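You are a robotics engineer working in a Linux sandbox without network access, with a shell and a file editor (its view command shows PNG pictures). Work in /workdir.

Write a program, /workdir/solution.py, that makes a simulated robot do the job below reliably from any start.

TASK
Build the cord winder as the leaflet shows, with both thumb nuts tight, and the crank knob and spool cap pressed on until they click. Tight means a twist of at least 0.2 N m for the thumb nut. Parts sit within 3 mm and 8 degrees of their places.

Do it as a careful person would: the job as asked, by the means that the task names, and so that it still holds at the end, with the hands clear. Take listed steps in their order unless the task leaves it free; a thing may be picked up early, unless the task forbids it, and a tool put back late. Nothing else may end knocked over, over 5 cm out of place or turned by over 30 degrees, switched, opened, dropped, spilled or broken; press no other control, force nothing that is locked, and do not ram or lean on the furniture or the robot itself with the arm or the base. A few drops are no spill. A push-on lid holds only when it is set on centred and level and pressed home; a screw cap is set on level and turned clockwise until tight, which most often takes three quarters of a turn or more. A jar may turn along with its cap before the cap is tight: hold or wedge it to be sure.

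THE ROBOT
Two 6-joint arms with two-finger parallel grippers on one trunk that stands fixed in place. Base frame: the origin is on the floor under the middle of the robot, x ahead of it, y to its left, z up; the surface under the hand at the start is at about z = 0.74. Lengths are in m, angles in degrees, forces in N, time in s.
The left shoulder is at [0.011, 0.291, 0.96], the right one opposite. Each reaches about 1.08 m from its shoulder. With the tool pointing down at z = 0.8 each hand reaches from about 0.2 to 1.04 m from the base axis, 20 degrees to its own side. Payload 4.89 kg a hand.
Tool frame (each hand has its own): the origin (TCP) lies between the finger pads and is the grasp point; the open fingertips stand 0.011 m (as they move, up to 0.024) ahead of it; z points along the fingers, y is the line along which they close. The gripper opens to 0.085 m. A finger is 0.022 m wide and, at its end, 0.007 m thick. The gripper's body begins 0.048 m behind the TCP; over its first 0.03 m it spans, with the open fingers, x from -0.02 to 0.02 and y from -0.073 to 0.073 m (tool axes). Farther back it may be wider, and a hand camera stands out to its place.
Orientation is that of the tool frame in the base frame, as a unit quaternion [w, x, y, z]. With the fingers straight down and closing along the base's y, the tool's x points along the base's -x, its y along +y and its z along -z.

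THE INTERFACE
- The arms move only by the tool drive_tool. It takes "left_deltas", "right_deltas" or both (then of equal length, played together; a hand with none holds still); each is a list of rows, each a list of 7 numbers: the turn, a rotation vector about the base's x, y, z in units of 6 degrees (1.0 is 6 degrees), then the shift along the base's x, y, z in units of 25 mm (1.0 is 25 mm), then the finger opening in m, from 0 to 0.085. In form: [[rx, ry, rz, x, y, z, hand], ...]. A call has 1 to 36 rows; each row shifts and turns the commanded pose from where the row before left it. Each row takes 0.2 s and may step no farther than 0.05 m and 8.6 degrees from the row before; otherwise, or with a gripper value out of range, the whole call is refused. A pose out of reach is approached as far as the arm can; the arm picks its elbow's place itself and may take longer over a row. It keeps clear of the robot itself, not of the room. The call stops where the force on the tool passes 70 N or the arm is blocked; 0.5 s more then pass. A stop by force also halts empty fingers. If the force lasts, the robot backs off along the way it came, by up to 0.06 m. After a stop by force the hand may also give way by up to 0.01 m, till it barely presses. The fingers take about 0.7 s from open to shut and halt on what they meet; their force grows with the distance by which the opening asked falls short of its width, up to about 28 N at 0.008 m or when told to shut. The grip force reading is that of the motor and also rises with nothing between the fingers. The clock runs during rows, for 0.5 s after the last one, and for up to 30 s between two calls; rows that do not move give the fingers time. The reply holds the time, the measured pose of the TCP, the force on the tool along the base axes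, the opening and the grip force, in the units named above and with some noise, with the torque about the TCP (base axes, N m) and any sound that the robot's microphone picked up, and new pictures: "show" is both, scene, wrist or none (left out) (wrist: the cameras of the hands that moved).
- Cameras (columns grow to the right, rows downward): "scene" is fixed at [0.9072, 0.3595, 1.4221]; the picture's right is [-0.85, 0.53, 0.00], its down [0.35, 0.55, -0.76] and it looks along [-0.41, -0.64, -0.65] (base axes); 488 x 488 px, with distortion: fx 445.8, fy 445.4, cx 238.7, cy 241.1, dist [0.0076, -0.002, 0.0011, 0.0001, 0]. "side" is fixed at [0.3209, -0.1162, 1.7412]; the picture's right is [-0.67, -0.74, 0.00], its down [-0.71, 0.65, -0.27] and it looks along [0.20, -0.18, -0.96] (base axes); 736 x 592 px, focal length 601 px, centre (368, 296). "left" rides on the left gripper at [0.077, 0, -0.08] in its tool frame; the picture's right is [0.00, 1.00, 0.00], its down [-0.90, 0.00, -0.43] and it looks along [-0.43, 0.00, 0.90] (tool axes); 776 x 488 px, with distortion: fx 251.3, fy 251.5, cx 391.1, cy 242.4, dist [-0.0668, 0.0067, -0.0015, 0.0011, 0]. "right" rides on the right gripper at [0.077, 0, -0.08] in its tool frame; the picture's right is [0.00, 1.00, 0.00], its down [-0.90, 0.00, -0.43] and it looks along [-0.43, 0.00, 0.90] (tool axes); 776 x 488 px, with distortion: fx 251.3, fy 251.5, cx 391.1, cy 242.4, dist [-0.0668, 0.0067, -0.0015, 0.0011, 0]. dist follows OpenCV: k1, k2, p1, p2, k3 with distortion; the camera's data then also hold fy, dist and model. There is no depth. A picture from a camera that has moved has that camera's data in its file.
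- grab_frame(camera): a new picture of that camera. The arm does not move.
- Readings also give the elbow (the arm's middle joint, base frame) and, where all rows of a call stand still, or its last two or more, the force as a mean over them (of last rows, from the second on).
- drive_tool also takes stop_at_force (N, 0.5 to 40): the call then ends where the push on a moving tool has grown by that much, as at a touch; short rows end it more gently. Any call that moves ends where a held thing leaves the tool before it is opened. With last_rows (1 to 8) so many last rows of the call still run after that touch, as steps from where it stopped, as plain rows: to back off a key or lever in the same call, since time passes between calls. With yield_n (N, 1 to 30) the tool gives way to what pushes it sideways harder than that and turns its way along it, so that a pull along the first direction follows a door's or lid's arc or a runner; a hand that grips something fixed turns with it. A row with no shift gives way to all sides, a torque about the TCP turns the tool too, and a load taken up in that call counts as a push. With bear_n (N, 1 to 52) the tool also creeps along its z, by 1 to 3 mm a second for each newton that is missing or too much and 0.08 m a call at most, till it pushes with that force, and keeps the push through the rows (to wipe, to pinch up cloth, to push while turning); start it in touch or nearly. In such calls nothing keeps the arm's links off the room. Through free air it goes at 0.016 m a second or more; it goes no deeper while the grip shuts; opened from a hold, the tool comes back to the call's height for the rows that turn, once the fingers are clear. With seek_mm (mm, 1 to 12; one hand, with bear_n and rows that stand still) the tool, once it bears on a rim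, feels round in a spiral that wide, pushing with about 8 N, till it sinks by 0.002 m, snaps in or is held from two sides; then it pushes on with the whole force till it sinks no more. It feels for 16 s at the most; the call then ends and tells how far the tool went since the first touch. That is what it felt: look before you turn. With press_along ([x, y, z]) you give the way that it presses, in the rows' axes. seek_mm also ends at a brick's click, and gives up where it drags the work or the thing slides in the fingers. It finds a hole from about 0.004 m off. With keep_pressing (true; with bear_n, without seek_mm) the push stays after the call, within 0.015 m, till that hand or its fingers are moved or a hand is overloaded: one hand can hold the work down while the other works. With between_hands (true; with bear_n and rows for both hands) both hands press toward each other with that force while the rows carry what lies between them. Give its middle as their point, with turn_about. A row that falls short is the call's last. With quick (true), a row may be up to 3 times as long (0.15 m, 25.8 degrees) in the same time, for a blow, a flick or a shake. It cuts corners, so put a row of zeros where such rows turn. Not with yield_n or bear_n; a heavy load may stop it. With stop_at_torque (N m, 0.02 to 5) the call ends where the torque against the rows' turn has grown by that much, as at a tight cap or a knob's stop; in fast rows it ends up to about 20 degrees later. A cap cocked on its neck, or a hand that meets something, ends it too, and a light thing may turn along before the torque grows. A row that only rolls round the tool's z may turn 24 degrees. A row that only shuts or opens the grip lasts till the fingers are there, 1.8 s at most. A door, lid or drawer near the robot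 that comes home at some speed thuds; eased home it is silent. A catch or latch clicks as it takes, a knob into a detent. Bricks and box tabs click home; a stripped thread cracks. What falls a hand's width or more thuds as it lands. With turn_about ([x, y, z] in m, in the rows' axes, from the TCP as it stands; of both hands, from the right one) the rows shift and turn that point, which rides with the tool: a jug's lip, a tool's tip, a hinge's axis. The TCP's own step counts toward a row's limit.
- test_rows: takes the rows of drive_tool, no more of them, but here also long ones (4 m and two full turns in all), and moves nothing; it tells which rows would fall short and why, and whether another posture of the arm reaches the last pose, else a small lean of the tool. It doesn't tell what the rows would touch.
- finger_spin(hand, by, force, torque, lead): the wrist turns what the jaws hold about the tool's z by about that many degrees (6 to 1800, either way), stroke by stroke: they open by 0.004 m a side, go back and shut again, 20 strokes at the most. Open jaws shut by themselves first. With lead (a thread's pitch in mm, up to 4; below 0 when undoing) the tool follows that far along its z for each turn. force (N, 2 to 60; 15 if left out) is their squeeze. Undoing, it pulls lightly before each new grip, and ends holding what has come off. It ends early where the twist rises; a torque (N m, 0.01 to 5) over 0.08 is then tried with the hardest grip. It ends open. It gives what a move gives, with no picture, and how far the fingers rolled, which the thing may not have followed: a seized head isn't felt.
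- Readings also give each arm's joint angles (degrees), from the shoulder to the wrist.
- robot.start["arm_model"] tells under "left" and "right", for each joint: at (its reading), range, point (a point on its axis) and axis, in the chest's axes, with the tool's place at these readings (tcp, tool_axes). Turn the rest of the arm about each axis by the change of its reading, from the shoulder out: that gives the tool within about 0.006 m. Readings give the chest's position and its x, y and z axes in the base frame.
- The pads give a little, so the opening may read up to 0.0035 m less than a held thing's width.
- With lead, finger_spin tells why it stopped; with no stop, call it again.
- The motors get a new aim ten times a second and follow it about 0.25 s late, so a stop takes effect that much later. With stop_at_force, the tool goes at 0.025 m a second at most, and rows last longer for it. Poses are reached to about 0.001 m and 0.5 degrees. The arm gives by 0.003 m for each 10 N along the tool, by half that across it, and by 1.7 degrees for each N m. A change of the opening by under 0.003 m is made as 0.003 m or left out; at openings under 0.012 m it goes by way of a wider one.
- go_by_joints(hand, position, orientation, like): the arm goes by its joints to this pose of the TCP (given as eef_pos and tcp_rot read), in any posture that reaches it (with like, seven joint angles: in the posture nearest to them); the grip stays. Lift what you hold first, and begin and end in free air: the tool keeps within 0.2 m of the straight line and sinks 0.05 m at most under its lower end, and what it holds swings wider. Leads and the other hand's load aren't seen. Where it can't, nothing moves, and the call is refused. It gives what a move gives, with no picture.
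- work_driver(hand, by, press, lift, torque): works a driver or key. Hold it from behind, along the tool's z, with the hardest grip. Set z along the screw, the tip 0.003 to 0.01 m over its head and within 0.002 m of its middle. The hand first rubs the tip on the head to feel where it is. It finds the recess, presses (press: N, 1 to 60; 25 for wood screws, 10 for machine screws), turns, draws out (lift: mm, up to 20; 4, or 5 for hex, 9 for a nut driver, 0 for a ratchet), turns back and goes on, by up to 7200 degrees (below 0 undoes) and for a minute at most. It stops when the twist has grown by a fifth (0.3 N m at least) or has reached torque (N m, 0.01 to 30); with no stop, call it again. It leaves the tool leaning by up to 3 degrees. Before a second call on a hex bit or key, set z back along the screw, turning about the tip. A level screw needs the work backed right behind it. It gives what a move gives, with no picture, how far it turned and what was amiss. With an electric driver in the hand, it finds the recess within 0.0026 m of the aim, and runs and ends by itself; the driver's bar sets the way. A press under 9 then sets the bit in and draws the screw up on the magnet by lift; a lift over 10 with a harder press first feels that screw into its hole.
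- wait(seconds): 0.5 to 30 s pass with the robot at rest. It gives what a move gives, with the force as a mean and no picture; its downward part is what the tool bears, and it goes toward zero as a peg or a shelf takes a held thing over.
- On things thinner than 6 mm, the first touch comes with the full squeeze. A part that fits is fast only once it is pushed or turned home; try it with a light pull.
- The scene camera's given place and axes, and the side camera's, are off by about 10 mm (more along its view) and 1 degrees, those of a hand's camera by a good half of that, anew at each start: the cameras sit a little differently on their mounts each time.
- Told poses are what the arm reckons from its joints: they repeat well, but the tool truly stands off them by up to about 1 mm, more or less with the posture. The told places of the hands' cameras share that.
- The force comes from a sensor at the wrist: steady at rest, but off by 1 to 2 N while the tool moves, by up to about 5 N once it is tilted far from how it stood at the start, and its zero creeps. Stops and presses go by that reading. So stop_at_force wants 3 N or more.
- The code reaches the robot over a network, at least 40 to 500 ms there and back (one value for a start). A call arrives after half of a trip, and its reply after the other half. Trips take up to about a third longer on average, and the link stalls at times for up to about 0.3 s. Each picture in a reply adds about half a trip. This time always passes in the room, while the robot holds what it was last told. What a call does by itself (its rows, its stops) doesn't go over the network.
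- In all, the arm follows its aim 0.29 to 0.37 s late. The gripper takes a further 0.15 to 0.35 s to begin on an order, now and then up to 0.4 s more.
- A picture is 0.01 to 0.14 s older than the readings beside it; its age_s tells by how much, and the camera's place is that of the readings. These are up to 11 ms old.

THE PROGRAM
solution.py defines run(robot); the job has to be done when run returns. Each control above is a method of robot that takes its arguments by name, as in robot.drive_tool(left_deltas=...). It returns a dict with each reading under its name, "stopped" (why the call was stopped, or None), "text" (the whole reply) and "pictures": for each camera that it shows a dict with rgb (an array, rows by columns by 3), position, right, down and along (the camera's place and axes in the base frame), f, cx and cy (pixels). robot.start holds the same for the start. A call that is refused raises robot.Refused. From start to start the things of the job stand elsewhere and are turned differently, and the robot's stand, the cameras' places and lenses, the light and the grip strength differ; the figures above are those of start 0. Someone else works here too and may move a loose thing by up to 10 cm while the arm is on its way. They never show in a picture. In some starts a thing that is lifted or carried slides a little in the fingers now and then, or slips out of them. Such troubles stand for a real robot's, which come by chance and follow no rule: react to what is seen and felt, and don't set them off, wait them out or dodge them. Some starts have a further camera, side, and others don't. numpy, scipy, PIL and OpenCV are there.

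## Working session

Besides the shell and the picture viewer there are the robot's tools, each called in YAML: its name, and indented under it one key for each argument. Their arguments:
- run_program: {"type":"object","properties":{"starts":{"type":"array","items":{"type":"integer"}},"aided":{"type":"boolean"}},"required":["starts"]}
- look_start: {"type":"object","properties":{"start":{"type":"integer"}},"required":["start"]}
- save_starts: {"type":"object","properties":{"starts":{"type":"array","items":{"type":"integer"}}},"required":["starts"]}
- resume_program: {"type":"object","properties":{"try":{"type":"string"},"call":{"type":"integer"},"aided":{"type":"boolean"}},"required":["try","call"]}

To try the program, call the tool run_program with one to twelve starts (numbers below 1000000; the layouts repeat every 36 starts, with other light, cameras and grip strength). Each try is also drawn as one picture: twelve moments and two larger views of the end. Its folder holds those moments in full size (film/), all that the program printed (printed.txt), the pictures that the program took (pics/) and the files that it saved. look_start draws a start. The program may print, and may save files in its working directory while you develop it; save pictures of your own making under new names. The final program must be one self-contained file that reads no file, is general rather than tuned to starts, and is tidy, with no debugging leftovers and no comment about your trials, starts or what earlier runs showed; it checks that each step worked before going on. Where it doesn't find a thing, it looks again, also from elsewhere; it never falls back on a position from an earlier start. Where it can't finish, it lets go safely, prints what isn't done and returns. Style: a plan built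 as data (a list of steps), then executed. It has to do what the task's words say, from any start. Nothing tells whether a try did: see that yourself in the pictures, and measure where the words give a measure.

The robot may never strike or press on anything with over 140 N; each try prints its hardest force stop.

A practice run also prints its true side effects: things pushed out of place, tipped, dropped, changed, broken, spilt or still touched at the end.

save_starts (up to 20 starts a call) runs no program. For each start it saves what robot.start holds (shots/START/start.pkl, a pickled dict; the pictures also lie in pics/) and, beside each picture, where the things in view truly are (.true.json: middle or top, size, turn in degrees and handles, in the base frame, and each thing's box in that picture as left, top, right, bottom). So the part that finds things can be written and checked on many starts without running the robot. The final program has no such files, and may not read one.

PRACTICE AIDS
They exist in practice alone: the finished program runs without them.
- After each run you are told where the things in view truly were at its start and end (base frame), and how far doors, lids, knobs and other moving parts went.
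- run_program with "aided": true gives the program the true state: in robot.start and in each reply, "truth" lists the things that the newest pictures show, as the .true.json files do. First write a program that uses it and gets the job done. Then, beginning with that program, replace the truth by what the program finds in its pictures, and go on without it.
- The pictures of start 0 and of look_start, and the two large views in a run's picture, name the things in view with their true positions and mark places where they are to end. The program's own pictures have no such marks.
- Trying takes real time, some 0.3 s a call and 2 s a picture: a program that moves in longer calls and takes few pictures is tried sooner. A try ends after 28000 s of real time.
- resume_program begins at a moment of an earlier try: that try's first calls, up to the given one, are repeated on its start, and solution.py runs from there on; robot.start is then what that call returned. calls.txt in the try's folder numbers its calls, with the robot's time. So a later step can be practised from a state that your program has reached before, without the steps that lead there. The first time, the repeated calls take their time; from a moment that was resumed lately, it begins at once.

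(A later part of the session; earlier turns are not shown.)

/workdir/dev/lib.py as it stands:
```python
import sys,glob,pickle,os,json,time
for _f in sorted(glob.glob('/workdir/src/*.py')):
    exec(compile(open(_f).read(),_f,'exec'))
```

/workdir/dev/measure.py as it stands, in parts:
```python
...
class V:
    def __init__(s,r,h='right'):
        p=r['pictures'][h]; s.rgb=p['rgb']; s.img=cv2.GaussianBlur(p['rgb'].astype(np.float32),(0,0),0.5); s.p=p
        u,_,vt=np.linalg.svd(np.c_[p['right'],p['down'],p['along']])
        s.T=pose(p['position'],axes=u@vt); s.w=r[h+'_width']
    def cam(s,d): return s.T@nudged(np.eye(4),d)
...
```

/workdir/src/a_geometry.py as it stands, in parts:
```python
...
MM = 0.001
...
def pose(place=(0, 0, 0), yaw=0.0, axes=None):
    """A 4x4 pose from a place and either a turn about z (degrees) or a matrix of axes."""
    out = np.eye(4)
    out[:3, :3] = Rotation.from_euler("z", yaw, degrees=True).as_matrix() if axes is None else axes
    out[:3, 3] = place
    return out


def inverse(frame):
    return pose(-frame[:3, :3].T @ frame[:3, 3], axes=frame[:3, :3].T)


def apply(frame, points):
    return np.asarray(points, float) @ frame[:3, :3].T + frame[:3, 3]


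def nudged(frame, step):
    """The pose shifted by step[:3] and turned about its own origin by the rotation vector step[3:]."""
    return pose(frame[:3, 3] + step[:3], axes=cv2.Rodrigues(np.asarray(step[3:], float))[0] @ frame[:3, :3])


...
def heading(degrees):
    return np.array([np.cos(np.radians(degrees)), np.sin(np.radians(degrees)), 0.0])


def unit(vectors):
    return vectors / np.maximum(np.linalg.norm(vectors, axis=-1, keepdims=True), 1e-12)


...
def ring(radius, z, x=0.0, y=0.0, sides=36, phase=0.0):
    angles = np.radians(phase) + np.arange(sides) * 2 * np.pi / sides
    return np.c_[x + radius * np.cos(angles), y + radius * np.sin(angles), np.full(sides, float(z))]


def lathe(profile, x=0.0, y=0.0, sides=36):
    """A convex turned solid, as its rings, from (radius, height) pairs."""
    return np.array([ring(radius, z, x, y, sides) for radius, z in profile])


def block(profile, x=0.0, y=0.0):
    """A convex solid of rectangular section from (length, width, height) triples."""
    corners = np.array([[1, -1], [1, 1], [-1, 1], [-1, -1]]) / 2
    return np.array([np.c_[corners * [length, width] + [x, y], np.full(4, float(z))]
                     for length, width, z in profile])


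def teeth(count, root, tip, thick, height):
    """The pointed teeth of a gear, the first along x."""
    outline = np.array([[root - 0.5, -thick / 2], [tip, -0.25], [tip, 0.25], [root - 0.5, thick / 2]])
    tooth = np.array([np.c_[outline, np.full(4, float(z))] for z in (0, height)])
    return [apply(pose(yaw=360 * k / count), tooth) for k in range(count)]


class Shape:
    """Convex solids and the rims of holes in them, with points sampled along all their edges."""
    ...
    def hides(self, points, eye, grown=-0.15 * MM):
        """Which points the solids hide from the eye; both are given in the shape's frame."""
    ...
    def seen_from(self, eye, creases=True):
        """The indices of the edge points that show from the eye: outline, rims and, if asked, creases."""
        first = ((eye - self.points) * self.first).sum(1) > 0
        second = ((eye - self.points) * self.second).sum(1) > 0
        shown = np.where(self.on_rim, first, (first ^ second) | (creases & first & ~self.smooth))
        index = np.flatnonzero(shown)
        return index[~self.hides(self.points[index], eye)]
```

View /tmp/a.png

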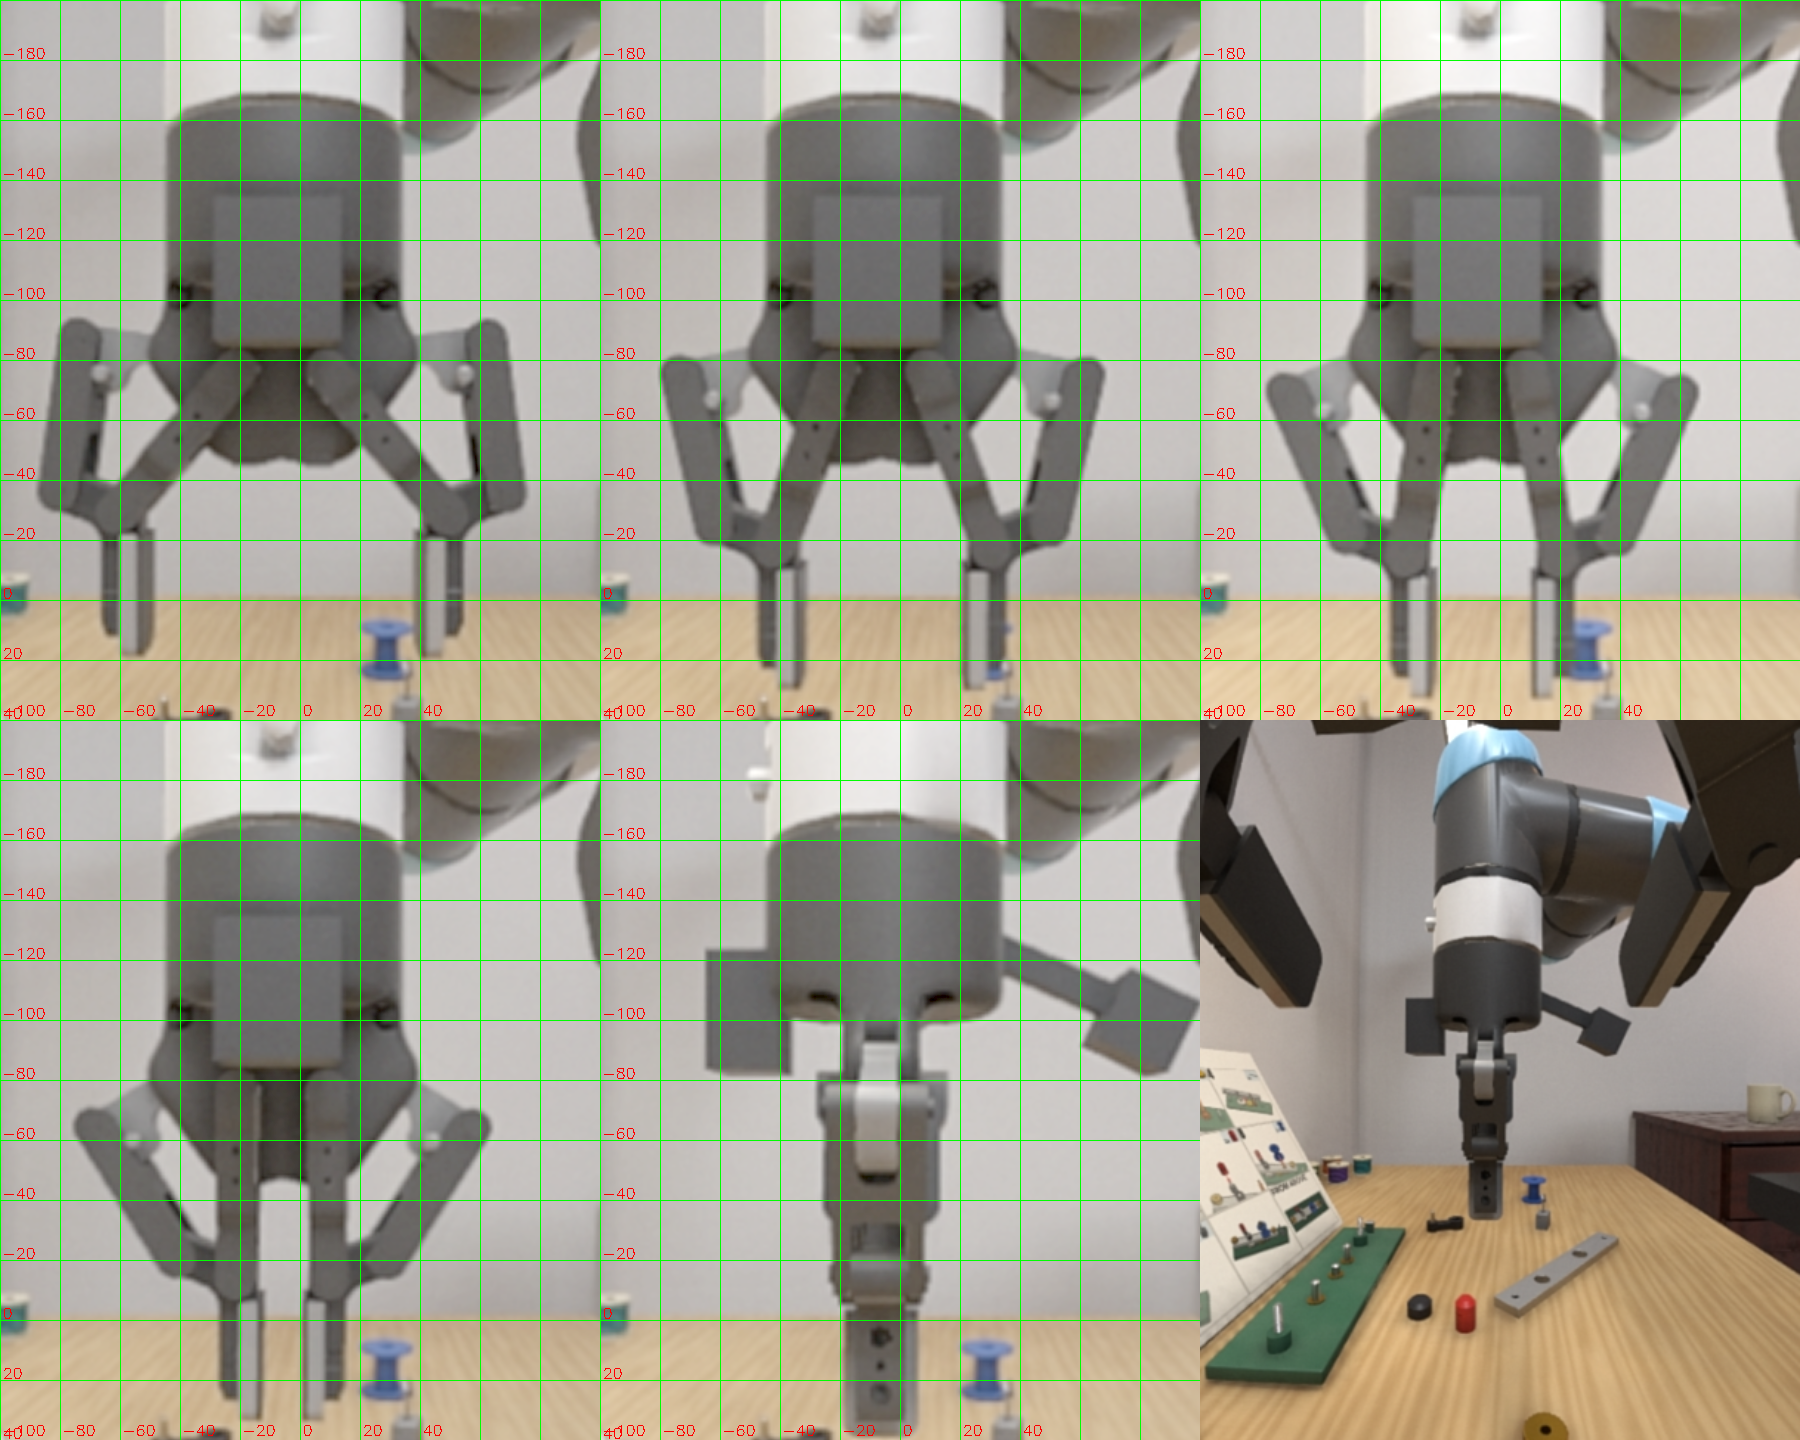

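```bash
cd /workdir; cat >> src/a_geometry.py <<'E'

    def distance(self, points):
        """How far each point lies outside the solids, at the least."""
        beyond = points.astype(np.float32) @ self.planes[:, :3].T - self.planes[:, 3]
        return np.maximum.reduceat(beyond, self.groups, axis=1).min(1)


def hexagon(flats, z):
    return ring(flats / np.sqrt(3), z, sides=6)


def slab(outline, half_width):
    """A convex outline in the y-z plane, drawn out along x."""
    return np.array([np.c_[np.full(len(outline), x), outline] for x in (-half_width, half_width)])


def eyelet(radius, z, wire):
    """The arcs of an upright ring in the y-z plane."""
    angles = np.radians(np.arange(0, 361, 45))
    ways = np.c_[np.cos(angles), np.sin(angles)]
    inner, outer = ways * (radius - wire) + [0, z], ways * radius + [0, z]
    return [slab([inner[k], outer[k], outer[k + 1], inner[k + 1]], wire / 2) for k in range(8)]


GEAR_AXES = {"large gear": -47.0, "idler gear": -0.4, "spindle gear": 32.1}
STUDS = (-111.0, 77.0)
TAB = 115.0
CRANK_ARM = 36.0

SHAPES = {
    "base": Shape(
        [block([(268.8, 89.2, 3), (268.8, 89.2, 13.5)]), block([(6, 12, 13.5), (6, 12, 28.5), (4, 10, 30)], TAB)]
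        + [lathe([(8, 13.5), (8, 15.3)], x) for x in GEAR_AXES.values()]
        + [lathe([(3.9, 15.3), (3.9, top - 2), (2.5, top)], x, sides=24)
           for x, top in zip(GEAR_AXES.values(), (34.2, 26.6, 34.2))]
        + [lathe([(8.8, 13.5), (8.8, 27)], x) for x in STUDS]
        + [lathe([(3, 27), (3, 47.6), (1.8, 49.1)], x, sides=24) for x in STUDS], spacing=2),
    "large gear": Shape(
        [lathe([(23.7, 0), (23.7, 10.1)], sides=52), lathe([(8.8, 10.1), (8.8, 22.5)]),
         [hexagon(12, 22.5), hexagon(12, 33.3), hexagon(8.1, 36.5)]] + teeth(26, 23.7, 27.8, 2.2, 10.1), spacing=2),
    "idler gear": Shape(
        [lathe([(17.7, 0), (17.7, 10)], sides=40)] + teeth(20, 17.7, 21.8, 2.0, 10), [ring(4.2, 10, sides=24)], 2),
    "spindle gear": Shape(
        [lathe([(9.6, 0), (9.6, 10)]), lathe([(8, 10), (8, 22.5)]),
         [hexagon(10, 22.5), hexagon(10, 61.6), hexagon(6, 64.3)],
         lathe([(3, 64.3), (3, 74), (2, 75.5)], sides=24)] + teeth(12, 9.6, 13.8, 1.6, 10), spacing=2),
    "bridge": Shape(
        [block([(215.9, 31.7, 0), (215.9, 31.7, 10)])],
        [ring(radius, 10, x) for radius, x in ((3.5, -94), (9.7, -30), (8.7, 49.1), (3.5, 94))], 2),
    "thumb nut": Shape(
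        [lathe([(12.7, 4), (12.7, 14), (12.1, 15.1)]), lathe([(8, 0), (8, 4)])], [ring(3.1, 15.1, sides=24)]),
    "crank": Shape(
        [lathe([(11.9, 0), (11.9, 14.1)]), lathe([(8.9, 0), (8.9, 14.1)], CRANK_ARM),
         block([(22, 13.9, 1.4), (22, 13.9, 11.5)], 20), lathe([(3, 14.1), (3, 28.7), (1.8, 30.2)], CRANK_ARM, sides=24)],
        [hexagon(14.4, 14.1)]),
    "crank knob": Shape([lathe([(9.3, 0), (9.3, 24.1), (6.1, 28.2)])]),
    "spool": Shape(
        [lathe([(22.9, 0), (22.9, 3.1)], sides=48), lathe([(10.9, 3.1), (10.9, 37.1)]),
         lathe([(22.9, 37.1), (22.9, 40.2)], sides=48)], [hexagon(12.3, 40.2)]),
    "spool cap": Shape([lathe([(11.85, 0), (11.85, 11.8), (9.1, 15.1)])]),
    "cord guide": Shape(
        [block([(18, 23.9, 0), (18, 23.9, 22.6)]), lathe([(1.7, 22.6), (1.7, 37)], sides=12)] + eyelet(8, 44.5, 2.6)),
    "leaflet": Shape([slab([(-85, 0), (95, 0), (58, 265), (55, 265)], 210)], spacing=6),
    "clutter": Shape([block([(20, 20, 0), (20, 20, 85)])], spacing=8),
}


def fingertip(opening):
    """How far the fingertips stand ahead of the tool's origin; they swing on an arc."""
    return 0.0238 - 0.057 + np.sqrt(0.057 ** 2 - (opening / 2 - 0.006) ** 2)


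@functools.cache
def gripper(opening_mm):
    """The gripper with its camera, in the tool frame."""
    half, tip = opening_mm / 2, fingertip(opening_mm * MM) / MM
    finger = [([(half, tip - 37.5), (half + 7.5, tip - 37.5), (half + 7.5, tip), (half, tip)], 11),
              ([(half + 7.5, tip - 38), (half + 15, tip - 38), (half + 15, tip - 5), (half + 7.5, tip - 5)], 8),
              ([(1, -88), (max(half + 38, 73), tip - 101), (half + 38, tip - 46), (half + 15, tip - 38),
                (half + 1, tip - 38)], 17)]
    solids = [apply(pose(yaw=turn), slab(outline, width)) for outline, width in finger for turn in (0, 180)]
    solids += [block([(40, 90, -100), (40, 90, -80), (40, 50, -50)]), lathe([(42, -290), (42, -100)], sides=12),
               block([(28, 40, -127), (28, 40, -85)], -44), block([(40, 30, -122), (40, 30, -86)], 87)]
    return Shape(solids, spacing=6)


class Thing:
    """Something on the table, in the hand or on the winder, and its pose."""

    def __init__(self, kind, frame):
        self.kind, self.frame, self.shape = kind, frame, SHAPES[kind]

    @property
    def middle(self):
        return apply(self.frame, self.shape.middle)
E
sed -i '1i import functools\n' src/a_geometry.py
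cat > src/b_vision.py <<'E'


# ---------------------------------------------------------------- pictures

TABLE = 0.74
CAMERA_IN_TOOL = pose((0.0765, 0, -0.0802), axes=np.array([[0, -0.9026, -0.4305], [1, 0, 0], [0, -0.4305, 0.9026]]))
MOUNT_SPREAD = np.r_[[6 * MM] * 3, [np.radians(0.7)] * 3]


def spread(shift_mm=(0, 0, 0), turn_degrees=(0, 0, 0)):
    return np.r_[np.multiply(shift_mm, MM), np.radians(turn_degrees)]


ON_TABLE = spread((10, 10, 0), (0, 0, 15))


class Mount:
    """How a hand's camera sits off its told place, as a step in the camera's own frame."""

    def __init__(self):
        self.step = np.zeros(6)
        self.doubt = 8 * MM


class View:
    """A picture of a hand's camera, with the geometry to look things up in it."""

    def __init__(self, picture, mount, opening):
        self.image = cv2.GaussianBlur(picture["rgb"].astype(np.float32), (0, 0), 0.6)
        self.matrix = np.array([[picture["f"], 0, picture["cx"]],
                                [0, picture.get("fy", picture["f"]), picture["cy"]], [0, 0, 1]])
        self.distortion = np.array(picture.get("dist", np.zeros(5)), float)
        left, _, right = np.linalg.svd(np.c_[picture["right"], picture["down"], picture["along"]])
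        self.told = pose(picture["position"], axes=left @ right)
        self.tool = self.told @ inverse(CAMERA_IN_TOOL)
        self.mount, self.gripper = mount, gripper(round(opening / MM))

    @property
    def camera(self):
        return self.told @ nudged(np.eye(4), self.mount.step)

    def project(self, points):
        """Pixels of points; what lies far outside the lens's field lands outside the picture."""
        local = apply(inverse(self.camera), points)
        x, y = (local[..., k] / np.maximum(local[..., 2], 1e-3) for k in (0, 1))
        k1, k2, p1, p2, k3 = self.distortion
        square = np.minimum(x * x + y * y, 5.0)
        radial = 1 + square * (k1 + square * (k2 + square * k3))
        x, y = np.clip(x, -3, 3), np.clip(y, -3, 3)
        bent = np.stack([x * radial + 2 * p1 * x * y + p2 * (square + 2 * x * x),
                         y * radial + 2 * p2 * x * y + p1 * (square + 2 * y * y)], axis=-1)
        return bent * np.diag(self.matrix)[:2] + self.matrix[:2, 2]

    def on_plane(self, pixels, height):
        """Where the rays through these pixels meet a level plane."""
        flat = cv2.undistortPointsIter(np.asarray(pixels, float).reshape(-1, 1, 2), self.matrix, self.distortion,
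                                       None, None, (cv2.TERM_CRITERIA_COUNT, 20, 0))[:, 0]
        camera = self.camera
        rays = np.c_[flat, np.ones(len(flat))] @ camera[:3, :3].T
        return camera[:3, 3] + rays * ((height - camera[2, 3]) / np.minimum(rays[:, 2:], -0.05))

    def shows(self, points, blockers=(), border=6):
        """Which points lie in the picture and behind neither the fingers nor the blockers."""
        pixels = self.project(points)
        shown = ((pixels > border) & (pixels < np.array(self.image.shape[1::-1]) - border)).all(1)
        eye = self.camera[:3, 3]
        covers = [(self.gripper, self.tool, self.mount.doubt)] + [(thing.shape, thing.frame, MM) for thing in blockers]
        for shape, frame, margin in covers:
            back = inverse(frame)
            local, local_eye = apply(back, points), apply(back, eye)
            aside = np.linalg.norm(np.cross(unit(local - local_eye), shape.middle - local_eye), axis=1)
            index = np.flatnonzero(shown & (aside < shape.radius + margin))
            if len(index):
                near_eye = local[index] + 0.8 * (local_eye - local[index])
                shown[index] = ~shape.hides(local[index], near_eye if shape is self.gripper else local_eye, margin)
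        return shown

    def sample(self, pixels, layer=None, method=cv2.INTER_LINEAR):
        pixels = np.asarray(pixels, np.float32)
        return cv2.remap(self.image if layer is None else layer, pixels[..., 0], pixels[..., 1], method,
                         borderMode=cv2.BORDER_REPLICATE)


class Edges:
    """A thing's edges as one view should show them, matched with the nearest edges in the picture."""

    def __init__(self, view, thing, blockers=(), creases=True):
        shape, frame = thing.shape, thing.frame
        index = shape.seen_from(apply(inverse(frame), view.camera[:3, 3]), creases)
        points = apply(frame, shape.points[index])
        shown = view.shows(points, [other for other in blockers if other is not thing])
        self.view, self.points, index = view, points[shown], index[shown]
        self.share = shown.sum() / max(len(shown), 1)
        self.pixels = view.project(self.points)
        along = (view.project(self.points + 1e-4 * shape.tangents[index] @ frame[:3, :3].T) - self.pixels) / 1e-4
        self.length = np.linalg.norm(along, axis=1) * shape.stretch[index]
        self.along = unit(along)
        self.across = self.along[:, ::-1] * [1, -1]

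    def match(self, reach):
        """Finds each point's gap (pixels) to an edge within reach, and how clear that edge is (0 to 1)."""
        steps = np.arange(-reach - 1, reach + 1.01, 0.25)
        lines = self.pixels[:, None] + steps[:, None] * self.across[:, None]
        profile = np.mean([self.view.sample(lines + shift * self.along[:, None], method=cv2.INTER_CUBIC)
                           for shift in (-0.8, 0, 0.8)], axis=0)
        slope = np.linalg.norm(profile[:, 4:] - profile[:, :-4], axis=2)
        before, here, after = slope[:, :-2], slope[:, 1:-1], slope[:, 2:]
        merit = (here >= np.maximum(before, after)) * here * np.exp(-0.5 * (steps[3:-3] / reach) ** 2)
        best = np.arange(len(merit)), merit.argmax(1)
        before, here, after = before[best], here[best], after[best]
        vertex = np.clip(0.5 * (before - after) / np.minimum(before - 2 * here + after, -1e-6), -1, 1)
        self.gap = steps[3:-3][best[1]] + 0.25 * vertex
        self.clarity = (merit[best] > 0) * here ** 2 / (here ** 2 + 12.0 ** 2)
        return self

    def slopes(self, frame):
        """How the points move across their edges (pixels) with a small step of the thing in this frame."""
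        pull = np.stack([((self.view.project(self.points + 1e-4 * axis) - self.pixels) * self.across).sum(1) / 1e-4
                         for axis in np.eye(3)], axis=1)
        return np.c_[pull @ frame[:3, :3], np.cross(self.points - frame[:3, 3], pull) @ frame[:3, :3]]


def matched(views, thing, reach, blockers=(), creases=True):
    found = [Edges(view, thing, blockers, creases) for view in views]
    return [edges.match(reach) for edges in found if len(edges.points) >= 8]


def robust_step(slopes, matches, reach, offset, spreads):
    """The step that closes most gaps, drawn towards the starting guess, from which it stands off by offset."""
    gaps = np.concatenate([edges.gap for edges in matches])
    trust = np.concatenate([edges.clarity * np.minimum(edges.length, 3) for edges in matches])
    scaled = slopes * spreads
    drawn = offset / np.where(spreads > 0, spreads, np.inf)
    step = np.zeros(len(spreads))
    for scale in np.geomspace(1.5, 0.4, 6) * reach:
        weights = trust / (1 + ((gaps - scaled @ step) / scale) ** 2) ** 2
        step = np.linalg.solve(scaled.T @ (scaled * weights[:, None]) + np.eye(len(step)),
                               scaled.T @ (weights * gaps) - drawn)
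    return step * spreads


def fit(thing, views, spreads=ON_TABLE, reaches=(4, 2.5, 1.5, 1.5), blockers=(), about=None):
    """Moves a thing onto its edges in the pictures. The spreads hold in the frame `about`."""
    start, total = thing.frame, np.zeros(6)
    about = pose(start[:3, 3]) if about is None else about
    for reach in reaches:
        matches = matched(views, thing, reach, blockers, creases=reach < 3)
        if not matches:
            return
        moved = about @ pose(total[:3])
        total += robust_step(np.vstack([edges.slopes(moved) for edges in matches]), matches, reach, total, spreads)
        thing.frame = about @ nudged(np.eye(4), total) @ inverse(about) @ start


def agreement(thing, views, blockers=()):
    """The share of a thing's outline and rims that the pictures bear out."""
    matches = matched(views, thing, 2, blockers, creases=False)
    total = sum(edges.length.sum() for edges in matches)
    borne = sum((edges.length * edges.clarity / (1 + (edges.gap / 0.9) ** 4)).sum() for edges in matches)
    return borne / max(total, 30)


def calibrate(things, views, reaches):
    """Fits the cameras' mounts together with the places of things that stand on the table."""
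    mounts = list({id(view.mount): view.mount for view in views}.values())
    spreads = np.concatenate([MOUNT_SPREAD] * len(mounts) + [ON_TABLE] * len(things))
    for reach in reaches:
        rows, matches = [], []
        for number, thing in enumerate(things, len(mounts)):
            for edges in matched(views, thing, reach, things, creases=reach < 3):
                row = np.zeros((len(edges.points), len(spreads) // 6, 6))
                row[:, number] = edges.slopes(pose(thing.frame[:3, 3]))
                row[:, mounts.index(edges.view.mount)] = -edges.slopes(edges.view.camera)
                rows.append(row.reshape(len(row), -1))
                matches.append(edges)
        if not matches:
            return
        offset = np.concatenate([mount.step for mount in mounts] + [np.zeros(6 * len(things))])
        steps = robust_step(np.vstack(rows), matches, reach, offset, spreads).reshape(-1, 6)
        for mount, step in zip(mounts, steps):
            mount.step = mount.step + step
        for thing, step in zip(things, steps[len(mounts):]):
            thing.frame = nudged(thing.frame, step)
    for mount in mounts:
        mount.doubt = 1.5 * MM
E
cat > dev/data.py <<'E'
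exec(open('/workdir/dev/lib.py').read())
NAMES={'winder base':'base','gear bridge':'bridge','empty spool':'spool'}
def truth_things(replies):
    T={}
    for r in replies:
        for t in r.get('truth',[]): T[(t['name'],tuple(t['centre']))]=t
    out=[]
    for t in T.values():
        k=NAMES.get(t['name'],t['name'])
        if k in SHAPES:
            p=np.array(t['centre']); p[2]=TABLE
            if k=='crank': p-=heading(t['yaw'])*0.0165
            out.append(Thing(k,pose(p,t['yaw'])))
    return out
def load(path):
    log=pickle.load(open(path,'rb')); M={'left':Mount(),'right':Mount()}; views=[]
    for tag,r in log:
        for h,p in r['pictures'].items():
            if h in M: v=View(p,M[h],r[h+'_width']); v.tag=tag; v.hand=h; v.rgb=p['rgb']; views.append(v)
    return views,M,truth_things([r for _,r in log])
def draw(view,things,blockers=(),S=2,box=None):
    im=cv2.resize((255*(view.image[:,:,::-1]/255)**.75).astype(np.uint8),None,fx=S,fy=S,interpolation=cv2.INTER_CUBIC)
    for t in things:
        e=Edges(view,t,blockers)
        for q in (e.pixels+.5)*S-.5: cv2.circle(im,(int(q[0]*8),int(q[1]*8)),5,(255,0,255),-1,cv2.LINE_AA,3)
    if box: im=im[box[1]*S:box[3]*S,box[0]*S:box[2]*S]
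    return np.ascontiguousarray(im[::-1,::-1])
E
cat > dev/t_calib.py <<'E'
exec(open('/workdir/dev/data.py').read())
out={}
for path in sorted(glob.glob('/workdir/runs/005*/log.pkl')):
    views,M,things=load(path); t0=time.time()
    parts=[t for t in things if t.kind!='leaflet']; T0=[t.frame.copy() for t in parts]
    sv=[v for v in views if v.tag!='base']
    calibrate(parts,sv,(8,6,4,2.5,1.5)); a=M['right'].step.copy()
    err=np.array([t.frame[:2,3]-f[:2,3] for t,f in zip(parts,T0)])*1000
    base=[t for t in parts if t.kind=='base']
    calibrate(base,[v for v in views if v.tag=='base'],(3,2,1.5))
    print(path.split('/')[-2],'L',(M['left'].step*1000).round(1),'R',(a*1000).round(1),'d',((M['right'].step-a)*1000).round(1),'err',err.mean(0).round(1),abs(err).max().round(1),round(time.time()-t0,1))
    M['right'].step=a
    print('    ',' '.join('%s %.2f'%(t.kind[:7],agreement(t,sv,things)) for t in sorted(things,key=lambda t:t.kind)))
    out[path]=({h:m.step for h,m in M.items()},[(t.kind,t.frame) for t in things])
    if 'start25' in path: cv2.imwrite('/tmp/a.png',draw(sv[8],things,things))
pickle.dump(out,open('/workdir/dev/labels.pkl','wb'))
E
python3 dev/t_calib.py
```

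```text
005_start1 L [-0.3  4.4  2.3  4.8  5.5 -0.9] R [-7.4 -0.  -2.9 -6.3 -2.9 -7.4] d [ 0.7 -0.2  0.5 -1.4 -3.2  6.3] err [-0.6 -1. ] 1.5 3.2
     base 0.75 bridge 0.82 cord gu 0.62 crank 0.68 crank k 0.89 idler g 0.70 large g 0.48 leaflet 0.29 spindle 0.63 spool 0.78 spool c 0.94 thumb n 0.74 thumb n 0.74
005_start14 L [  3.3  -2.3  -2.2 -10.1   0.3  -4.5] R [ 3.6  0.2  2.7 -4.9 -3.3 -4.9] d [ 0.3 -0.4  0.1 -1.9 -1.8  3.1] err [-0.5 -0.3] 1.5 2.9
     base 0.68 bridge 0.65 cord gu 0.47 crank 0.67 crank k 0.77 idler g 0.64 large g 0.59 leaflet 0.32 spindle 0.63 spool 0.75 spool c 0.89 thumb n 0.75 thumb n 0.73
005_start2 L [ 2.4  7.7 -0.8 -0.9 -2.7 -1.5] R [  1.    5.9  -4.7 -16.6  -0.7   8.8] d [-1.6 -0.1  1.  -0.9  5.3 -6.2] err [0.  0.6] 5.1 3.2
     base 0.65 bridge 0.73 cord gu 0.57 crank 0.69 crank k 0.84 idler g 0.49 large g 0.57 leaflet 0.20 spindle 0.23 spool 0.65 spool c 0.83 thumb n 0.54 thumb n 0.70
005_start21 L [-2.5 -5.2  6.1  4.1 -7.  -1.2] R [  6.1   3.4   0.2  -3.8   2.9 -13.2] d [-0.3 -1.2  0.3 -3.2 -3.4 10. ] err [-0.3  1.4] 2.0 3.1
     base 0.65 bridge 0.68 cord gu 0.51 crank 0.62 crank k 0.77 idler g 0.58 large g 0.52 leaflet 0.27 spindle 0.54 spool 0.78 spool c 0.84 thumb n 0.70 thumb n 0.70
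005_start24 L [  2.8   2.8 -12.   -2.8   1.3   0.5] R [ 0.7 -6.1  6.9 -4.6  1.7 -2.3] d [-0.7 -0.3  0.7 -1.4  0.6  2.5] err [-0.4  0.1] 1.3 3.4
     base 0.68 bridge 0.65 cord gu 0.44 crank 0.56 crank k 0.64 idler g 0.46 large g 0.51 leaflet 0.24 spindle 0.46 spool 0.71 spool c 0.73 thumb n 0.66 thumb n 0.64
005_start25 L [-10.8  -5.8 -13.6 -22.2   3.5  -0.6] R [ -0.4  -1.2  -0.7 -15.6   3.8   1.7] d [-0.8 -1.8 -0.2 -4.5  1.2 -0.6] err [ 0.7 -0.5] 1.6 3.4
     base 0.63 bridge 0.65 cord gu 0.53 crank 0.51 crank k 0.73 idler g 0.54 large g 0.40 leaflet 0.33 spindle 0.55 spool 0.63 spool c 0.70 thumb n 0.65 thumb n 0.69
005_start26 L [ 6.7  3.   5.4 -3.3  2.7 -1.6] R [-1.3 -1.8 -3.5 -2.9  7.  -5.4] d [ 1.  -0.6  0.5 -2.  -3.7  3.9] err [ 0.8 -0.3] 1.2 2.7
     base 0.60 bridge 0.71 cord gu 0.43 crank 0.64 crank k 0.85 idler g 0.58 large g 0.59 leaflet 0.28 spindle 0.50 spool 0.74 spool c 0.84 thumb n 0.72 thumb n 0.61
005_start28 L [-6.3  1.   2.7  7.1 -6.2 -5.9] R [ 2.6  2.2  9.3  3.1  1.5 -2.2] d [-0.8 -0.3  0.5 -1.8 -0.7  4.3] err [0.6 0.6] 0.9 3.2
     base 0.70 bridge 0.68 cord gu 0.57 crank 0.67 crank k 0.84 idler g 0.53 large g 0.52 leaflet 0.34 spindle 0.61 spool 0.73 spool c 0.79 thumb n 0.65 thumb n 0.69
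005_start32 L [1.8 0.6 6.5 4.8 2.8 2.3] R [-0.1  2.4  4.6  1.3 -3.   8.4] d [-1.   0.3  0.4  0.6  5.3 -7.1] err [-1.  -0.4] 1.7 3.2
     base 0.65 bridge 0.69 cord gu 0.52 crank 0.61 crank k 0.78 idler g 0.53 large g 0.52 leaflet 0.27 spindle 0.55 spool 0.63 spool c 0.83 thumb n 0.63 thumb n 0.61
005_start33 L [ 4.7 -0.1 -3.8  4.2 -6.5  7.9] R [ 6.4  4.8  2.6 -0.  -2.1  4.5] d [-1.6 -1.8  0.1 -3.4  5.  -5.8] err [0.8 1.3] 1.7 2.9
     base 0.60 bridge 0.73 cord gu 0.60 crank 0.64 crank k 0.87 idler g 0.61 large g 0.60 leaflet 0.30 spindle 0.57 spool 0.73 spool c 0.83 thumb n 0.63 thumb n 0.72
005_start6 L [ 3.8 -2.2 -8.5 -0.8 -3.7 -4.1] R [ 0.6 -5.4  3.7 -6.1 -5.3 -0.1] d [-0.2 -0.   0.2 -0.5  1.1 -1.3] err [-0.2  0.3] 1.0 3.3
     base 0.75 bridge 0.73 cord gu 0.58 crank 0.68 crank k 0.88 idler g 0.59 large g 0.60 leaflet 0.30 spindle 0.49 spool 0.78 spool c 0.86 thumb n 0.72 thumb n 0.69
005_start9 L [-1.8  5.4 -4.2  4.4  4.5  0.5] R [-1.8  3.1  6.6 -5.3  2.5 -0.7] d [-0.6 -0.3  0.6 -1.4 -1.   1. ] err [-0.5 -0.2] 1.0 2.9
     base 0.70 bridge 0.76 cord gu 0.52 crank 0.59 crank k 0.88 idler g 0.62 large g 0.57 leaflet 0.22 spindle 0.56 spool 0.76 spool c 0.77 thumb n 0.74 thumb n 0.65
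```

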